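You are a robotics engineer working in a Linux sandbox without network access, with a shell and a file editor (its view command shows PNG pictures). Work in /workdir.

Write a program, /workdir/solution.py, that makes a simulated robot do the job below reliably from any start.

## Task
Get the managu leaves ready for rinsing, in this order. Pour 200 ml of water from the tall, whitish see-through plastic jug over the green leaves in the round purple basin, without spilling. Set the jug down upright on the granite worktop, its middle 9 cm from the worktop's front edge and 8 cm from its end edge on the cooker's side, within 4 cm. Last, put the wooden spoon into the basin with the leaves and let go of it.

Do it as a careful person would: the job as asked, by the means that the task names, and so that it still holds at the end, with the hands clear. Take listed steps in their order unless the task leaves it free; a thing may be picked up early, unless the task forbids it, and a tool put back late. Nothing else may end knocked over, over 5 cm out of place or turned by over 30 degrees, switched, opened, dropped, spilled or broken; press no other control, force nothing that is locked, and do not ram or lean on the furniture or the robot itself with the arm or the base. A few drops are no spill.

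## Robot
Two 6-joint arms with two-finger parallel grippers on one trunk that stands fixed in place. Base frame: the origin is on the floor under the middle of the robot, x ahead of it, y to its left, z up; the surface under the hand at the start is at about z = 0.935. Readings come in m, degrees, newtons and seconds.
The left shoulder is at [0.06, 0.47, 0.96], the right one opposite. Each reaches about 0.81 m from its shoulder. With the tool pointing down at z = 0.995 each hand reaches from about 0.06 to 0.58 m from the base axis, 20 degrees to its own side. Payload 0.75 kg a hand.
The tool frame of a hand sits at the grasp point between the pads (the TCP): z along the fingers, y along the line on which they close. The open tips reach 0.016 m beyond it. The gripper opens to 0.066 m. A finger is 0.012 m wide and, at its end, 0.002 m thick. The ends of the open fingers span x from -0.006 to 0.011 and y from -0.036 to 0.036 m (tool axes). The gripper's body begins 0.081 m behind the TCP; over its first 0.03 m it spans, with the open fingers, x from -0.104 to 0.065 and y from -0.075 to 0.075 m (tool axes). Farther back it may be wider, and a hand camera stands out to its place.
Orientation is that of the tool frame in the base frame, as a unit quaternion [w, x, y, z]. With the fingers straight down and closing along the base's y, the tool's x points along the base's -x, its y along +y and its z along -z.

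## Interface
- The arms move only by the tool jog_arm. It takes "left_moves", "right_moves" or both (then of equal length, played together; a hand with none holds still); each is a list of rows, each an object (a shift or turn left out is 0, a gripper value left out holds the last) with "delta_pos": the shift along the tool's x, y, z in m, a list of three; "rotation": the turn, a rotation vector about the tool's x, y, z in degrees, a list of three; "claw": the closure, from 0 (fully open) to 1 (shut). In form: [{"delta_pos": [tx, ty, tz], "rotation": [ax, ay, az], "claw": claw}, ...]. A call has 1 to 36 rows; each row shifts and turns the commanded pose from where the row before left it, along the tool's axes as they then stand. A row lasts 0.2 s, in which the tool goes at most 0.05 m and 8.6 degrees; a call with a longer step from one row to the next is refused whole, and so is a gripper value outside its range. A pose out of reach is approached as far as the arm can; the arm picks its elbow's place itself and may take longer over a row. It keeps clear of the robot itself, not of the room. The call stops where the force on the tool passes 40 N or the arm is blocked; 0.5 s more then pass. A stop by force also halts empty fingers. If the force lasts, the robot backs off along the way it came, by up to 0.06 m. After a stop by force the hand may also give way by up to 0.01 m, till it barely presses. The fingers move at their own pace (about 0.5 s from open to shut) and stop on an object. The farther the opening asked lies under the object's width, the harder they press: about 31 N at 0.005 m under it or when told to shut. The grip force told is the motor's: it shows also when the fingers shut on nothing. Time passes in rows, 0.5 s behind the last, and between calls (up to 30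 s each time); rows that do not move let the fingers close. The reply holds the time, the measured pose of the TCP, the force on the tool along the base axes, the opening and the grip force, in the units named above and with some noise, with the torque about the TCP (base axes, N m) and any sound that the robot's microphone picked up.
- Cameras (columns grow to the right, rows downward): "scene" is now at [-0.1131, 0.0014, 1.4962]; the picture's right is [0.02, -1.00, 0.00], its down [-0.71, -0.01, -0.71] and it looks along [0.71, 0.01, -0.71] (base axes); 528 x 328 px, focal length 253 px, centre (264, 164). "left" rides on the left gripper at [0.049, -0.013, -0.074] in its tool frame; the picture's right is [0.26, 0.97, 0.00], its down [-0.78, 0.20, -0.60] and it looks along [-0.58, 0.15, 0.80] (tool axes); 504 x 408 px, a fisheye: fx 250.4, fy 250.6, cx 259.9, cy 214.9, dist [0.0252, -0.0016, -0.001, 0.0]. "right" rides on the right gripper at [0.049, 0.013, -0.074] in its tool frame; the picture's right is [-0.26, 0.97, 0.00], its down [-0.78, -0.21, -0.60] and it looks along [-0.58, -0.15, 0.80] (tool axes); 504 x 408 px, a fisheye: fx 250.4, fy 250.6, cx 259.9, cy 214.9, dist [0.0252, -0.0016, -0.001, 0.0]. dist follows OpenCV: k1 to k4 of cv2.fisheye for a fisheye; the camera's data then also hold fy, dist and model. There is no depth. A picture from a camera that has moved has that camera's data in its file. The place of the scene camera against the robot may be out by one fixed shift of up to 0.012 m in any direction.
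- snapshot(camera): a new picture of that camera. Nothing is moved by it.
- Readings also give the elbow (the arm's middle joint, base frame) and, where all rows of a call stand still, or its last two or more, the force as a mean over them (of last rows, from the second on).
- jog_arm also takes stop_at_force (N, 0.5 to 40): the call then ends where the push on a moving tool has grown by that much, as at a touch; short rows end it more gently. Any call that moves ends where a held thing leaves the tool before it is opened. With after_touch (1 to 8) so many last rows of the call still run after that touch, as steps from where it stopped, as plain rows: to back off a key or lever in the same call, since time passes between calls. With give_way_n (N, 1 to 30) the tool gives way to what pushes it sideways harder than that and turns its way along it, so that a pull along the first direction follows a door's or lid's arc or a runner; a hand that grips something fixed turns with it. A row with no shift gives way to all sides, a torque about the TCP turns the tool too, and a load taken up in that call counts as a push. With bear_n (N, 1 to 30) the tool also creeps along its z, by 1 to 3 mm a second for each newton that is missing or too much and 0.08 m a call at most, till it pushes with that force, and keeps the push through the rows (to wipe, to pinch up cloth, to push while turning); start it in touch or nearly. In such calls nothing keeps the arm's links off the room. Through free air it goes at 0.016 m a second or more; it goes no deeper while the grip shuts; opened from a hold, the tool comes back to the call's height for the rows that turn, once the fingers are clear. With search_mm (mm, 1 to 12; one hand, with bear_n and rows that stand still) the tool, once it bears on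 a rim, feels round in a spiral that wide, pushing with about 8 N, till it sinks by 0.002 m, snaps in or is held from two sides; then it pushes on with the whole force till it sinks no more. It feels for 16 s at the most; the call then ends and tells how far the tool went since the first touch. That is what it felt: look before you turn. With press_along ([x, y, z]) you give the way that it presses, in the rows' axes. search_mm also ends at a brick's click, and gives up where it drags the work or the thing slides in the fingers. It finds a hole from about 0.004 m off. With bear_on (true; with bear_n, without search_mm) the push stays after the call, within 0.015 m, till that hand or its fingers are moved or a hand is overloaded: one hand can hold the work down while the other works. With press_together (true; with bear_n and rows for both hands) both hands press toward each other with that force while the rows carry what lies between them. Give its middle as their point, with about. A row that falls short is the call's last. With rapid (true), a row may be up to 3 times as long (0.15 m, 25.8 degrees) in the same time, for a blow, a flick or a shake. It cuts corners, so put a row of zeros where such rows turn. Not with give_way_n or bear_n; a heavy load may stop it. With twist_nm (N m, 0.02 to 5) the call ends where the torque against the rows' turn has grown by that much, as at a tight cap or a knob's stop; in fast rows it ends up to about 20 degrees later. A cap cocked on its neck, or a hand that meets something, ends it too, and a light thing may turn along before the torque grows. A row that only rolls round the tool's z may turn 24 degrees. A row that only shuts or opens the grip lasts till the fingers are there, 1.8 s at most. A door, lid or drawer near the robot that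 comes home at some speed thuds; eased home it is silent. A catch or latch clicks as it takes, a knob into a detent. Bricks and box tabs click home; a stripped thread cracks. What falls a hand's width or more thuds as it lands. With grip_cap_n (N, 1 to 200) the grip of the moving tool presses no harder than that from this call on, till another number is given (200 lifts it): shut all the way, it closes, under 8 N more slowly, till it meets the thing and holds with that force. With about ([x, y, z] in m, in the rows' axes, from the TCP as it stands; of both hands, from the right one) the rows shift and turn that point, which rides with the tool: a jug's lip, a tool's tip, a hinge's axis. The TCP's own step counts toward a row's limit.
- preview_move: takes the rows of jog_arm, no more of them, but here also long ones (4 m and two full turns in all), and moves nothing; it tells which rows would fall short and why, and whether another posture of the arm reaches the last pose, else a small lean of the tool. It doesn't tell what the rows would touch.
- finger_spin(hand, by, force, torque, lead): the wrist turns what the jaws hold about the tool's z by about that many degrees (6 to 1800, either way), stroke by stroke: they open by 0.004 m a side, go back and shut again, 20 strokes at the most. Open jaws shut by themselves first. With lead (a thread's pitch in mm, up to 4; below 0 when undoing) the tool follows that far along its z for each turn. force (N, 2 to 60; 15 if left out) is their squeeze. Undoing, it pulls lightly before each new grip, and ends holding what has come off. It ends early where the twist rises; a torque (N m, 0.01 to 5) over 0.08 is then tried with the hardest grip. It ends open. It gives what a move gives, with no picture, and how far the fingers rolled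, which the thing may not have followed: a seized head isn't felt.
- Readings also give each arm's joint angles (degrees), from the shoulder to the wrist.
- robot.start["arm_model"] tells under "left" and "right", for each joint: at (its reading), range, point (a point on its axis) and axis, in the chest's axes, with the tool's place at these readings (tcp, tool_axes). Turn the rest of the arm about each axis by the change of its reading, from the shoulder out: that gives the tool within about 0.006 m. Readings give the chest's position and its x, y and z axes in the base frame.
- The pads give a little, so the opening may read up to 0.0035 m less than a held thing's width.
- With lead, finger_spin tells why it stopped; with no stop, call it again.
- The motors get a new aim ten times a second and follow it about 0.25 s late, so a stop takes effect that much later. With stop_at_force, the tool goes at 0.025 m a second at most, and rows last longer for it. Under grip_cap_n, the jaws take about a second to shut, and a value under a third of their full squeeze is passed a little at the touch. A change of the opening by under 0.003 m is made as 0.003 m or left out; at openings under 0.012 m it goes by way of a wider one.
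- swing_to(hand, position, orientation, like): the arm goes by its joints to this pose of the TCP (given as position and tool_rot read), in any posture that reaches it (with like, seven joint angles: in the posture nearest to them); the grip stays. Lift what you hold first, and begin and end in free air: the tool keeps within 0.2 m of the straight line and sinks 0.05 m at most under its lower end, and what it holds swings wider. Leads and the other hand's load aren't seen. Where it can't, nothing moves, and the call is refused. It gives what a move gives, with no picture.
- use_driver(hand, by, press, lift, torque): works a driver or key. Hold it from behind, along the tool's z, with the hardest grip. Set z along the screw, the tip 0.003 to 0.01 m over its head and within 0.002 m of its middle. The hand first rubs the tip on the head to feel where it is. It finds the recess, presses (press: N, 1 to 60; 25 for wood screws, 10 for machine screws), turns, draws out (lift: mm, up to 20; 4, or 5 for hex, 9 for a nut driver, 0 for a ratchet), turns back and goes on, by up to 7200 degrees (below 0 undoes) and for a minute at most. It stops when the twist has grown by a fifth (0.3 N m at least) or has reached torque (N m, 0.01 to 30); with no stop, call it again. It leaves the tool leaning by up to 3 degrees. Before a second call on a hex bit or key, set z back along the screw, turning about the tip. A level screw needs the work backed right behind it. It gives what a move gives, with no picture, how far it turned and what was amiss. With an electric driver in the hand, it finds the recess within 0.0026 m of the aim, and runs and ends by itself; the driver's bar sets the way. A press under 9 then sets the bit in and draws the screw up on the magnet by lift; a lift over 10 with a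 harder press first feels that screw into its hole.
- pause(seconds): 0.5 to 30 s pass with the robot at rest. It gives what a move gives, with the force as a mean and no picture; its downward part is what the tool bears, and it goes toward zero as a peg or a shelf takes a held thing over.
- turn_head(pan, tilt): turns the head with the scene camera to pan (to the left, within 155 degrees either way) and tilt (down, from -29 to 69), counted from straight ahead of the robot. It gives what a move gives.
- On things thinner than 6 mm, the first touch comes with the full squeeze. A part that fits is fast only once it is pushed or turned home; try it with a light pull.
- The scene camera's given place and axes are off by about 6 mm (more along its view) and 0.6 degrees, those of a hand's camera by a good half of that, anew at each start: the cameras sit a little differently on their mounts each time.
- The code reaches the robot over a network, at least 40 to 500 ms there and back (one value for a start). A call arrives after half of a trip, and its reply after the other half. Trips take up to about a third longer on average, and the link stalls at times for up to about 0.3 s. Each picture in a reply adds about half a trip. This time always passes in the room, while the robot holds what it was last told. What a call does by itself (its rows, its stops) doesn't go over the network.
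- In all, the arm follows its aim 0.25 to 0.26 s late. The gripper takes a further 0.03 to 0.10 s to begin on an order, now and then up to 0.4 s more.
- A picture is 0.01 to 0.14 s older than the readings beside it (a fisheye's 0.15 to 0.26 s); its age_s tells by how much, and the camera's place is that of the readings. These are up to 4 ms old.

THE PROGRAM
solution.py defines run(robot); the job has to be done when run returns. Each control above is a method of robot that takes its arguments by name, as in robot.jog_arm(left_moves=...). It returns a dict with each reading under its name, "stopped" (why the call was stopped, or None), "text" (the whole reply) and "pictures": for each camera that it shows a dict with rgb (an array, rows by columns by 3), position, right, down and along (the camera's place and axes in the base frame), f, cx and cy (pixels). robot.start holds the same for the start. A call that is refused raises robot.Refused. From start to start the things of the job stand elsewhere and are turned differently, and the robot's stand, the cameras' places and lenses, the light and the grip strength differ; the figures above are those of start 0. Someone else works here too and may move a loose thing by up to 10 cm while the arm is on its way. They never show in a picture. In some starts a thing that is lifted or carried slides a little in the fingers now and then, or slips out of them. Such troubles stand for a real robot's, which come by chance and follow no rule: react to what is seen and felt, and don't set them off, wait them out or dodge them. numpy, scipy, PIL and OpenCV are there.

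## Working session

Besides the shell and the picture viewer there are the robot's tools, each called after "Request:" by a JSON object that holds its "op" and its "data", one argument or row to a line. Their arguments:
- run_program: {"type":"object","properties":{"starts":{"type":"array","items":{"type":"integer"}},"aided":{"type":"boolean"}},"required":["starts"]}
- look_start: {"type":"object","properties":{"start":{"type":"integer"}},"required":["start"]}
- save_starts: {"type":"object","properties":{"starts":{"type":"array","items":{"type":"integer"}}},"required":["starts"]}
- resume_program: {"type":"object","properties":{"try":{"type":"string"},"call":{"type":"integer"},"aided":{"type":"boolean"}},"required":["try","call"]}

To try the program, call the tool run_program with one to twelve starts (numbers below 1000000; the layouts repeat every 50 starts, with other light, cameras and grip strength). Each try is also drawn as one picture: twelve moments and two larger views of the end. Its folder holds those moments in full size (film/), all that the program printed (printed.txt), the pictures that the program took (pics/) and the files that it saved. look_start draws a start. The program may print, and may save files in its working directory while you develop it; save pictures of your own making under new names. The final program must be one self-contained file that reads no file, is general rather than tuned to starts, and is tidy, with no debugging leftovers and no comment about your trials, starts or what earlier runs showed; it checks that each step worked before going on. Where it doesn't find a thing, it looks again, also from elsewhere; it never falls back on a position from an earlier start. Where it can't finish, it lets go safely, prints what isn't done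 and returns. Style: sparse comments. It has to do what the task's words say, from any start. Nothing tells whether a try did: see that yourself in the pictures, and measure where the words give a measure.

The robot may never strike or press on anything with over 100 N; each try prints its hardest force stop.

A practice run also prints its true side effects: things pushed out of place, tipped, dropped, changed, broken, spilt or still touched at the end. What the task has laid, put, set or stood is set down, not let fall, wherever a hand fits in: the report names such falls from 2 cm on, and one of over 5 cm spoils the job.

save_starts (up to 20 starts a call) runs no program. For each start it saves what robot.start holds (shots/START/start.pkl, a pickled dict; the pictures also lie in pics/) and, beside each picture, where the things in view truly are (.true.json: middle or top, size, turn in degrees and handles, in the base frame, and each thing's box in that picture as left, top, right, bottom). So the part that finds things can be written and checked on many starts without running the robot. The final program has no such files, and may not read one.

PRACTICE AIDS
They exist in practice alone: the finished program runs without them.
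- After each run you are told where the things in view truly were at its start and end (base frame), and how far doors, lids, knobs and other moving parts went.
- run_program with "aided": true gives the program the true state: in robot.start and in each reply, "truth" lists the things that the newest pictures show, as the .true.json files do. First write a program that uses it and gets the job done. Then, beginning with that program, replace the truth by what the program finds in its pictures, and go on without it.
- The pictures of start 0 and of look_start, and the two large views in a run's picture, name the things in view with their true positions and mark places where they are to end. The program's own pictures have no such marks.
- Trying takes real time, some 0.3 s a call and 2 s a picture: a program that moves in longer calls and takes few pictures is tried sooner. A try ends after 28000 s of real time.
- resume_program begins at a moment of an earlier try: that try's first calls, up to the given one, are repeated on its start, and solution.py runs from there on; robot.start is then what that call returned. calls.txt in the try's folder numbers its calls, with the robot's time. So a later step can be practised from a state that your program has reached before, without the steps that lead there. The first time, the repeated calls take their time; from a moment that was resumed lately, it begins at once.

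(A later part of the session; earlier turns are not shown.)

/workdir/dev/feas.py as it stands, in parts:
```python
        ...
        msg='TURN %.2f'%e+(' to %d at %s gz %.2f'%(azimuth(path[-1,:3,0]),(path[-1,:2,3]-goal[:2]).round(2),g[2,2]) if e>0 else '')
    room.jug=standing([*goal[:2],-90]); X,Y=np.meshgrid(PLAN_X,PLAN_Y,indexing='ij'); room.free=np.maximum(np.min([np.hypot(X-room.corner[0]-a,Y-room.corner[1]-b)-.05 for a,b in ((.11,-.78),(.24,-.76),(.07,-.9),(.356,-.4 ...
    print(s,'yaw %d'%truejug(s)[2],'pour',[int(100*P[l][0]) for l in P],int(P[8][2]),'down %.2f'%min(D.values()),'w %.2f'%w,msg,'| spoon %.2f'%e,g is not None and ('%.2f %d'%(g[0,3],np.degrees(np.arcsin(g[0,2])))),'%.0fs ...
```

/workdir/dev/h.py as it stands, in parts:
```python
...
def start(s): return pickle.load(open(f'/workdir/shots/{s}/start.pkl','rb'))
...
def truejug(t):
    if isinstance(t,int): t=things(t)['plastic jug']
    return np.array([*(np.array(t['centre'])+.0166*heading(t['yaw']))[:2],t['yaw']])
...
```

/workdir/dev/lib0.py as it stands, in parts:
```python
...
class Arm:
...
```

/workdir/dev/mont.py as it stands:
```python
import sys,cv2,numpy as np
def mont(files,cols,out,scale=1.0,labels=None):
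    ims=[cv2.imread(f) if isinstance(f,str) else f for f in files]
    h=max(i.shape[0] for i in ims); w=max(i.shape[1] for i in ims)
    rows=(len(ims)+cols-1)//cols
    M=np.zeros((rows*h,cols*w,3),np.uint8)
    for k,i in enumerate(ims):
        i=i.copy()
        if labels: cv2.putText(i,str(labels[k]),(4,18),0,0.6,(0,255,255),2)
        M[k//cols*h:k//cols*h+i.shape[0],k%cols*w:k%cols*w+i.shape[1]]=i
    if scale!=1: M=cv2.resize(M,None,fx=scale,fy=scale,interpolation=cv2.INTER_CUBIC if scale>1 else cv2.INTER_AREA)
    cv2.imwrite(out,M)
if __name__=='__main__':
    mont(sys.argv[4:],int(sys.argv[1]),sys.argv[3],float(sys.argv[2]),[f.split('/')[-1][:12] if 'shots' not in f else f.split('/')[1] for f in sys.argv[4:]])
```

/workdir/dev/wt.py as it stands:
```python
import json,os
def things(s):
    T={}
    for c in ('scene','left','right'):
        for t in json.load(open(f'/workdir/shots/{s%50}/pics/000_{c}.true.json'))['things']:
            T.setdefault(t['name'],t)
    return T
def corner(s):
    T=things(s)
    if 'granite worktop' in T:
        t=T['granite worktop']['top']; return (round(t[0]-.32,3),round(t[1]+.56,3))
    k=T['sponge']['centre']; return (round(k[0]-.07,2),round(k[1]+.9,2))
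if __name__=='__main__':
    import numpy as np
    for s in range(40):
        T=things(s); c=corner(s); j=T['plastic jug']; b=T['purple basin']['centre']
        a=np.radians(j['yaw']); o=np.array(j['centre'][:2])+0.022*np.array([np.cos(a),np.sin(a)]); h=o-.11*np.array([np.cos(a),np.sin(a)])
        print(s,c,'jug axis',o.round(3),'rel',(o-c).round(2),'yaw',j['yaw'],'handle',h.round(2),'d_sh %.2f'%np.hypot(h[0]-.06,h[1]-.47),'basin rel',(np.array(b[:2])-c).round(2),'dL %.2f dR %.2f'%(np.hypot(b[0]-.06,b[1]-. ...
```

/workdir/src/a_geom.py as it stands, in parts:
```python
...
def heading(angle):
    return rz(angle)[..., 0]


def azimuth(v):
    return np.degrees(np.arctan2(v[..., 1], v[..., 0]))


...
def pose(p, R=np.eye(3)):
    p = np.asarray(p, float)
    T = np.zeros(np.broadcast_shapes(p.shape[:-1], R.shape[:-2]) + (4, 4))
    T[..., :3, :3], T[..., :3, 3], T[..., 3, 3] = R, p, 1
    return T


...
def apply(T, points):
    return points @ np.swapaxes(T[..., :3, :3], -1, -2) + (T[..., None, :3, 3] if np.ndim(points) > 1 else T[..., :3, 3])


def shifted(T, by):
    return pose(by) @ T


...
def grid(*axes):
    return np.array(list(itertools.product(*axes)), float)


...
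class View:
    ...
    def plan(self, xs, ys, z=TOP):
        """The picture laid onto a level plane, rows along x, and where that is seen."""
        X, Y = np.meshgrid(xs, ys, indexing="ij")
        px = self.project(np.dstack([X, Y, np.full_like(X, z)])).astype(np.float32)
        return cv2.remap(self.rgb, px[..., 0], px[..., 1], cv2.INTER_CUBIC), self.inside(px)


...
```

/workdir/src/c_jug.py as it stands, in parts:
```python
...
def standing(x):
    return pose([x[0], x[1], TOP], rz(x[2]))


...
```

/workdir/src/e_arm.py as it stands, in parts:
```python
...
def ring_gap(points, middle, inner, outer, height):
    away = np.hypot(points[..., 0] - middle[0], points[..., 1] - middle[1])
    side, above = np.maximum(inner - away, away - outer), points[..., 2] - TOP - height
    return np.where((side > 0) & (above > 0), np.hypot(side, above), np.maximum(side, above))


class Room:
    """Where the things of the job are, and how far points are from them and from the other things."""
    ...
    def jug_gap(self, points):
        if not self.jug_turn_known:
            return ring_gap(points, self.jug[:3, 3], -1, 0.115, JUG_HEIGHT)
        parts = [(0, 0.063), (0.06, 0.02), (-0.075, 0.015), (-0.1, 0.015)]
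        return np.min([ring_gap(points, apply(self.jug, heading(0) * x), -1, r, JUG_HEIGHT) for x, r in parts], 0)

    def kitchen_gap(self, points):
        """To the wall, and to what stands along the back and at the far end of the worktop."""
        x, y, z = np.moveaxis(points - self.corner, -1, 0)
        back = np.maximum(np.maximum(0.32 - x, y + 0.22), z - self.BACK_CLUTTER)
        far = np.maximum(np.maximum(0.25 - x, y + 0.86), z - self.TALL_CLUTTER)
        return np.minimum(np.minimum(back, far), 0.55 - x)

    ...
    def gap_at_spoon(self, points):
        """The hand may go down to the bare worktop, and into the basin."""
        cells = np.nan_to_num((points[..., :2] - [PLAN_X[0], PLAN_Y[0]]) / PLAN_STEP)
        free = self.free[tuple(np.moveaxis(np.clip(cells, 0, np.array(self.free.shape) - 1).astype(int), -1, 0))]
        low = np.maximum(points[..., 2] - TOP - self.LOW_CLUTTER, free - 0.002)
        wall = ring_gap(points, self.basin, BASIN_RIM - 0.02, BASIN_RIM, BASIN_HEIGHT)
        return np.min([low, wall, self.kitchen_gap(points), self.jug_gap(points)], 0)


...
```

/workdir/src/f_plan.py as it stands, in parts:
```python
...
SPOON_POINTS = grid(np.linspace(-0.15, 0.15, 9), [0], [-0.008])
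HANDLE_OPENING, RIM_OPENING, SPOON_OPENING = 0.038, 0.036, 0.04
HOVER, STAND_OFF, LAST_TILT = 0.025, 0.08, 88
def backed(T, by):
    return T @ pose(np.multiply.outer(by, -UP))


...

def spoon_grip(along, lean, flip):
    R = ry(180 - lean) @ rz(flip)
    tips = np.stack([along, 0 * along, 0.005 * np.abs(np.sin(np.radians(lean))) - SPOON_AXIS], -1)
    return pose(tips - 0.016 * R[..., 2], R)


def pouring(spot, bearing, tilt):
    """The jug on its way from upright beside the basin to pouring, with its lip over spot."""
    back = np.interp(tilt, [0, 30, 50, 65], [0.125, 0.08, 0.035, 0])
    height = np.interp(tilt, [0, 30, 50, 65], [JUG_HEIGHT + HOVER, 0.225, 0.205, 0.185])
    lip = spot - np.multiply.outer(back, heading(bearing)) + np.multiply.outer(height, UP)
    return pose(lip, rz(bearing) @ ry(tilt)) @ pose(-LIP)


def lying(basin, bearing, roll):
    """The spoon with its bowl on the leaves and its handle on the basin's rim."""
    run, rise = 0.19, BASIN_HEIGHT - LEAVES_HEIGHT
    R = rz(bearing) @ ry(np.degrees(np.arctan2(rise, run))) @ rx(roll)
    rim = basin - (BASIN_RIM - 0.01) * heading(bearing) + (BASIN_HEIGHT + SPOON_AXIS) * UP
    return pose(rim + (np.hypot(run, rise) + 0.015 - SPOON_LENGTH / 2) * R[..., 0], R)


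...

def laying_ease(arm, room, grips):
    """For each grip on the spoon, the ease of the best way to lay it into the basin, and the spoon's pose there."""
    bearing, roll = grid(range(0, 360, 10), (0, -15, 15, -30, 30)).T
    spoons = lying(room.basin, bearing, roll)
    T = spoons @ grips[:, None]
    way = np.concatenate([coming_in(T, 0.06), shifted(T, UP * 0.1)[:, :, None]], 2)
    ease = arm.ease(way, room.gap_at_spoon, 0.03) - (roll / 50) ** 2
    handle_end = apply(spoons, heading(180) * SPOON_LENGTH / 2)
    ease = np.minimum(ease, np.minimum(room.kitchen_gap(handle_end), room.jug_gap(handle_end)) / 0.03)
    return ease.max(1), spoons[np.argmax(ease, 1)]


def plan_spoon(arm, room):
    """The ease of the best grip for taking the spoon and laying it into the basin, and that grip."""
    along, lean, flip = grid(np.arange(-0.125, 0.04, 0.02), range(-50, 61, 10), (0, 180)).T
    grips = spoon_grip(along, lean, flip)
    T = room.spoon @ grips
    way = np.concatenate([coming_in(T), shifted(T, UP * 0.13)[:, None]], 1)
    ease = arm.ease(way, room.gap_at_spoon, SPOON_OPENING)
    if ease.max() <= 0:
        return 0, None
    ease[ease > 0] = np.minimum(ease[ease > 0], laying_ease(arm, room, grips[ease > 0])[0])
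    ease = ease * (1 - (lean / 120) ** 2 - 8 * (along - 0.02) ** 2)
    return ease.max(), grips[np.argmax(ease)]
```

```bash
cd /workdir; python3 - <<'E'
p='/workdir/src/f_plan.py'; s=open(p).read()
a=s.index("def spoon_grip"); b=s.index("def pouring")
s=s[:a]+'''def spoon_grips():
    """Grips across the spoon's handle, in its frame, with the tips at the worktop, and how well each is liked."""
    along, lean, roll, flip = grid(np.arange(-0.125, 0.04, 0.02), range(-45, 61, 15), (0, -18, 18), (0, 180)).T
    R = rx(roll) @ ry(180 - lean) @ rz(flip)
    tips = np.stack([along, 0 * along, 0.004 * np.abs(np.sin(np.radians(lean))) - SPOON_AXIS], -1)
    return pose(tips - 0.016 * R[..., 2], R), 1 - (lean / 120) ** 2 - 6 * (along - 0.02) ** 2 - np.abs(roll) / 60


'''+s[b:]
a=s.index("def laying_ease")
s=s[:a]+'''def laying_ease(arm, room, grips):
    """For each grip on the spoon, the ease of the best way to lay it into the basin, and the spoon's pose there."""
    bearing, roll = grid(range(0, 360, 12), (0, -18, 18, -36, 36)).T
    spoons = lying(room.basin, bearing, roll)
    T = spoons @ grips[:, None]
    way = np.stack([T, backed(T, 0.06), shifted(T, UP * 0.09)], 2)
    handle_end = apply(spoons, heading(180) * SPOON_LENGTH / 2)
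    ease = np.minimum(room.kitchen_gap(handle_end), room.jug_gap(handle_end)) / 0.03
    ease = np.minimum(arm.ease(way, room.gap_at_spoon, SPOON_OPENING), ease) * (1 - (roll / 60) ** 2)
    return ease.max(1), spoons[np.argmax(ease, 1)]


def picking_ease(arm, room, spoon, grips):
    T = spoon @ grips
    return arm.ease(np.stack([T, backed(T, STAND_OFF), shifted(T, UP * 0.13)], -3), room.gap_at_spoon, SPOON_OPENING)


def plan_spoon(arm, room):
    """A grip on the spoon, and a better place on the worktop if it cannot go into the basin from where it lies."""
    grips, liking = spoon_grips()
    picking = picking_ease(arm, room, room.spoon, grips) * liking
    laying = laying_ease(arm, room, grips)[0] * liking
    direct = np.minimum(picking, laying) + 0.1 * np.maximum(picking, laying) * (np.minimum(picking, laying) > 0)
    best = (direct.max() + 0.2, grips[np.argmax(direct)], None)
    if direct.max() < 0.5:
        first, second = np.argsort(-picking)[:80], np.argsort(-laying)[:60]
        for x, y, turn in grid(np.arange(0.14, 0.23, 0.04), np.arange(-0.09, 0.1, 0.03), (-30, -15, 0, 15, 30, 180)):
            spoon = pose([room.corner[0] + x, room.spoon[1, 3] + y, TOP + SPOON_AXIS], rz(turn))
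            if room.gap_at_spoon(apply(spoon, SPOON_POINTS)).min() > 0.025:
                there = np.minimum(picking[first], picking_ease(arm, room, spoon, grips[first]))
                onward = np.minimum(laying[second], picking_ease(arm, room, spoon, grips[second]) * liking[second])
                best = max(best, (min(there.max(), onward.max()), grips[first[np.argmax(there)]], spoon), key=lambda plan: plan[0])
    return best if best[0] > 0.3 or best[2] is not None else (0, None, None)
'''
s=s.replace("= 0.038, 0.036, 0.04","= 0.038, 0.036, 0.032")
open(p,'w').write(s)
p='/workdir/src/e_arm.py'; s=open(p).read()
s=s.replace("wall = ring_gap(points, self.basin, BASIN_RIM - 0.02, BASIN_RIM, BASIN_HEIGHT)\n        return np.min([low, wall,","wall = ring_gap(points, self.basin, BASIN_RIM - 0.02, BASIN_RIM, BASIN_HEIGHT)\n        leaves = ring_gap(points, self.basin, -1, BASIN_RIM, LEAVES_HEIGHT - 0.02)\n        return np.min([low, wall, leaves,")
open(p,'w').write(s)
p='dev/feas.py'; s=open(p).read()
s=s.replace("e,g=plan_spoon(R,room)","e,g,to=plan_spoon(R,room)")
s=s[:s.index("    print(s,")]+"""    print(s,'yaw %d'%truejug(s)[2],'w %.2f/%.2f'%(w,top),msg,'| spoon %.2f'%e,g is not None and ('%.2f %d %d'%(g[0,3],np.degrees(np.arcsin(g[0,2])),np.degrees(np.arcsin(g[1,2])))),'' if to is None else 'SHIFT %d'%azimuth(to[:3,0]),'%.0fs'%(time.time()-t0))
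"""
open(p,'w').write(s)
E
python3 dev/feas.py 0 0 | sed 's/.*| spoon//' | awk '{printf "%d:%s; ", NR-1, $0}'
```

```text
0: 0.88 0.02 -30 0  3s; 1: 0.61 -0.10 -15 0  7s; 2: 0.39 -0.10 -15 0  5s; 3: 0.91 0.04 0 18  7s; 4: 1.17 -0.00 -15 0  4s; 5: 0.77 -0.08 -15 0 SHIFT -14 2s; 6: 1.04 -0.12 45 0  1s; 7: 0.34 -0.12 -30 0  5s; 8: 0.70 0.04 0 18 SHIFT -14 1s; 9: 1.20 0.04 -15 0  4s; 10: 1.20 0.04 -15 0  4s; 11: 0.88 0.02 -30 0  2s; 12: 0.67 0.02 0 -18 SHIFT 0 1s; 13: 1.03 -0.12 45 0  4s; 14: 1.30 0.02 0 0  8s; 15: 1.04 -0.12 45 0  2s; 16: 0.38 0.04 -15 -17  4s; 17: 1.18 -0.00 0 0  6s; 18: 0.88 0.02 -30 0  2s; 19: 1.04 -0.12 45 0  2s; 20: 0.32 -0.01 -45 0  2s; 21: 1.13 -0.11 29 0  5s; 22: 0.67 0.02 0 0 SHIFT -14 1s; 23: 1.13 -0.11 29 0  4s; 24: 1.17 -0.00 -15 0  4s; 25: 0.78 0.02 45 0  3s; 26: 0.59 0.04 -30 0 SHIFT 180 2s; 27: 1.23 -0.01 29 0  6s; 28: 1.23 0.00 -30 0  2s; 29: 0.38 0.02 -30 0  2s; 30: 0.26 0.05 -45 0 SHIFT 180 5s; 31: 1.20 0.04 -15 0  4s; 32: 1.04 -0.12 45 0  2s; 33: 0.89 0.02 -15 -17  6s; 34: 1.28 0.04 -15 0  4s; 35: 0.67 0.02 0 -18 SHIFT 0 1s; 36: 0.77 -0.08 -15 0 SHIFT -14 3s; 37: 1.11 -0.11 29 0  5s; 38: 0.73 0.02 -30 0  5s; 39: 0.00 False  3s; 
```

```bash
cd /workdir; cat > dev/t.py <<'E'
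exec(open('/workdir/dev/h.py').read())
class Fake: pass
def setup(s):
    r=Fake(); r.start=start(s); room=Room(); T=things(s); R=Arm(r,'right',room)
    room.corner=np.array([*corner(s),TOP]); room.basin=np.array([*T['purple basin']['centre'][:2],TOP]); room.jug_turn_known=True
    sp=T['wooden spoon']; room.spoon=pose([*sp['centre'][:2],TOP+SPOON_AXIS],rz(sp['yaw'])); goal=room.corner+[.09,-.08,0]
    room.jug=standing([*goal[:2],-90]); X,Y=np.meshgrid(PLAN_X,PLAN_Y,indexing='ij'); room.free=np.maximum(np.min([np.hypot(X-room.corner[0]-a,Y-room.corner[1]-b)-.05 for a,b in ((.11,-.78),(.24,-.76),(.07,-.9),(.356,-.49))],0),0)
    return R,room
if __name__=='__main__':
  for s in (2,7,16,20,29,30,39,12,22,35,8,5):
    R,room=setup(s)
    P=grid(np.arange(-0.125, 0.06, 0.02), range(-60, 61, 10), (0, -18, 18), (0, 180)); along, lean, roll, flip = P.T
    Q = rx(roll) @ ry(180 - lean) @ rz(flip); tips = np.stack([along, 0 * along, 0.004 * np.abs(np.sin(np.radians(lean))) - SPOON_AXIS], -1)
    G=pose(tips - 0.016 * Q[..., 2], Q); T=room.spoon@G
    pick=R.ease(np.stack([T, backed(T, .06), shifted(T, UP * 0.03)], -3), room.gap_at_spoon, SPOON_OPENING)
    ok=pick>.35; G,P,pick=G[ok],P[ok],pick[ok]
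    out=[]
    for up,rolls in ((0,(0,-18,18,-36,36)),(0,(-54,54)),(.015,(0,-18,18,-36,36,-54,54))):
        B=grid(range(0, 360, 12), rolls); S=shifted(lying(room.basin,*B.T),UP*up); T=S@G[:,None]
        lay=R.ease(np.stack([T, backed(T, .05), shifted(T, UP * 0.03)], -3), room.gap_at_spoon, SPOON_OPENING)
        e=np.minimum(lay,pick[:,None]); i,j=np.unravel_index(np.argmax(e),e.shape); out.append('%.2f %s %s'%(e[i,j],P[i],B[j]))
    print(s,'maxpick %.2f'%pick.max(),*out,sep=' | ')
E
python3 dev/t.py | sed 's/  */ /g'; cp dev/t.py dev/sp.py
```

```text
2 | maxpick 0.98 | -0.01 [ 0.035 -50. -18. 0. ] [204. -18.] | -0.02 [ 0.035 -60. 0. 0. ] [252. 54.] | -0.00 [ 0.055 -60. 0. 180. ] [216. -18.]
7 | maxpick 0.89 | -0.10 [ 0.055 -60. 0. 0. ] [204. -36.] | -0.02 [ 0.035 -60. -18. 180. ] [108. -54.] | -0.00 [ 0.015 -60. -18. 180. ] [144. -36.]
16 | maxpick 0.47 | 0.47 [ -0.005 0. -18. 0. ] [120. 0.] | 0.14 [ -0.005 0. -18. 0. ] [300. 54.] | 0.47 [ -0.005 0. -18. 0. ] [ 0. 54.]
20 | maxpick 1.00 | 0.80 [ 0.015 -30. 0. 180. ] [216. 0.] | 0.18 [ 0.035 0. -18. 180. ] [288. 54.] | 0.85 [ -0.025 -50. 0. 180. ] [204. 0.]
29 | maxpick 1.00 | 0.80 [ 0.015 -30. 18. 180. ] [228. -18.] | 0.08 [ -0.045 -20. 18. 0. ] [144. -54.] | 0.92 [ -0.025 -50. 18. 180. ] [204. -18.]
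30 | maxpick 0.74 | -0.02 [ 0.055 -40. 0. 0. ] [252. 36.] | -0.02 [ 0.035 -60. 0. 180. ] [144. -54.] | -0.01 [ 0.055 -60. 18. 0. ] [156. 18.]
39 | maxpick 1.00 | 0.42 [ 0.015 -30. 0. 180. ] [228. 0.] | -0.01 [ 0.015 -10. 0. 180. ] [192. -54.] | 0.88 [ -0.025 -50. 0. 180. ] [240. 0.]
12 | maxpick 1.00 | 0.04 [ -0.005 -50. -18. 180. ] [252. 18.] | 0.02 [ -0.085 -10. 0. 0. ] [348. 54.] | 0.40 [ -0.105 -20. 0. 0. ] [348. 54.]
22 | maxpick 1.00 | 0.04 [ -0.005 -50. 18. 180. ] [252. -18.] | -0.00 [ -0.045 -50. 0. 0. ] [276. 54.] | 0.23 [ -0.005 -50. 0. 180. ] [240. 0.]
35 | maxpick 1.00 | 0.04 [ -0.005 -50. -18. 180. ] [252. 18.] | 0.36 [ -0.105 -10. 0. 0. ] [ 0. 54.] | 0.51 [ -0.105 -10. 0. 0. ] [ 0. 54.]
8 | maxpick 1.00 | 0.31 [ -0.105 -10. 18. 0. ] [12. 36.] | -0.00 [ -0.005 -30. 18. 0. ] [156. -54.] | 0.78 [ -0.105 -10. 18. 0. ] [324. 36.]
5 | maxpick 1.00 | 0.80 [ 0.015 -30. -18. 180. ] [216. 18.] | 0.48 [ -0.105 -10. -18. 0. ] [348. 54.] | 0.92 [ -0.025 -50. 0. 180. ] [252. 0.]
```

```bash
cd /workdir; python3 - <<'E'
p='/workdir/src/e_arm.py'; s=open(p).read()
s=s.replace("""        low = np.maximum(points[..., 2] - TOP - self.LOW_CLUTTER, free - 0.002)
""","""        clutter = np.maximum(np.minimum(points[..., 2] - TOP - self.LOW_CLUTTER, self.kitchen_gap(points)), free - 0.002)
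""").replace("np.min([low, wall, leaves, self.kitchen_gap(points), self.jug_gap(points)], 0)","np.min([clutter, wall, leaves, self.jug_gap(points)], 0)")
open(p,'w').write(s)
p='/workdir/src/f_plan.py'; s=open(p).read()
s=s.replace("way = np.stack([T, backed(T, 0.06), shifted(T, UP * 0.09)], 2)","way = np.stack([T, backed(T, 0.05), shifted(T, UP * 0.035)], 2)")
s=s.replace("np.stack([T, backed(T, STAND_OFF), shifted(T, UP * 0.13)], -3)","np.stack([T, backed(T, 0.06), shifted(T, UP * 0.03)], -3)")
s=s.replace("range(-45, 61, 15), (0, -18, 18)","range(-50, 51, 10), (0, -15, 15)")
open(p,'w').write(s)
p='dev/feas.py'; s=open(p).read()
s=s.replace("(.356,-.49))","(.356,-.49),(.38,-.5),(.45,-.5),(.42,-.35))")
open(p,'w').write(s)
E
python3 dev/feas.py 0 0 | sed 's/.*| spoon//' | awk '{printf "%d:%s; ", NR-1, $0}'
```

```text
0: 1.12 0.00 -30 0  5s; 1: 0.71 -0.10 0 0  11s; 2: 0.71 -0.10 0 0  7s; 3: 1.00 0.04 0 14  10s; 4: 1.21 0.02 0 0  6s; 5: 1.04 0.02 -30 0  2s; 6: 1.09 -0.13 29 0  2s; 7: 0.59 -0.10 -10 0  8s; 8: 0.75 0.02 0 14 SHIFT -29 2s; 9: 1.26 0.02 -10 0  7s; 10: 1.22 0.04 0 0  7s; 11: 1.26 0.02 -19 0  3s; 12: 0.80 -0.08 -10 0 SHIFT -14 2s; 13: 1.04 -0.14 40 0  7s; 14: 1.30 0.02 0 0  11s; 15: 1.09 -0.13 29 0  2s; 16: 0.59 -0.01 9 -14  7s; 17: 1.18 -0.00 0 0  8s; 18: 1.23 0.00 -30 0  3s; 19: 1.08 -0.13 29 0  3s; 20: 0.94 0.02 -30 0  2s; 21: 1.23 -0.01 29 0  8s; 22: 0.80 0.02 0 0 SHIFT -14 2s; 23: 1.13 -0.11 29 0  6s; 24: 1.29 0.02 -10 0  7s; 25: 1.02 -0.01 29 0  6s; 26: 1.23 0.00 -30 0  3s; 27: 1.26 -0.01 20 0  9s; 28: 1.27 0.02 -19 0  3s; 29: 0.73 0.02 -30 12  2s; 30: 0.34 -0.12 -19 0  5s; 31: 1.26 0.02 -10 0  6s; 32: 1.09 -0.13 29 0  3s; 33: 1.02 0.02 0 -14  7s; 34: 1.20 0.04 -10 0  6s; 35: 0.80 -0.06 0 0 SHIFT -14 2s; 36: 1.04 0.02 -30 0  2s; 37: 1.18 0.00 40 0  6s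; 38: 0.85 0.04 -19 0  6s; 39: 0.81 0.02 0 0 SHIFT -14 3s; 
```

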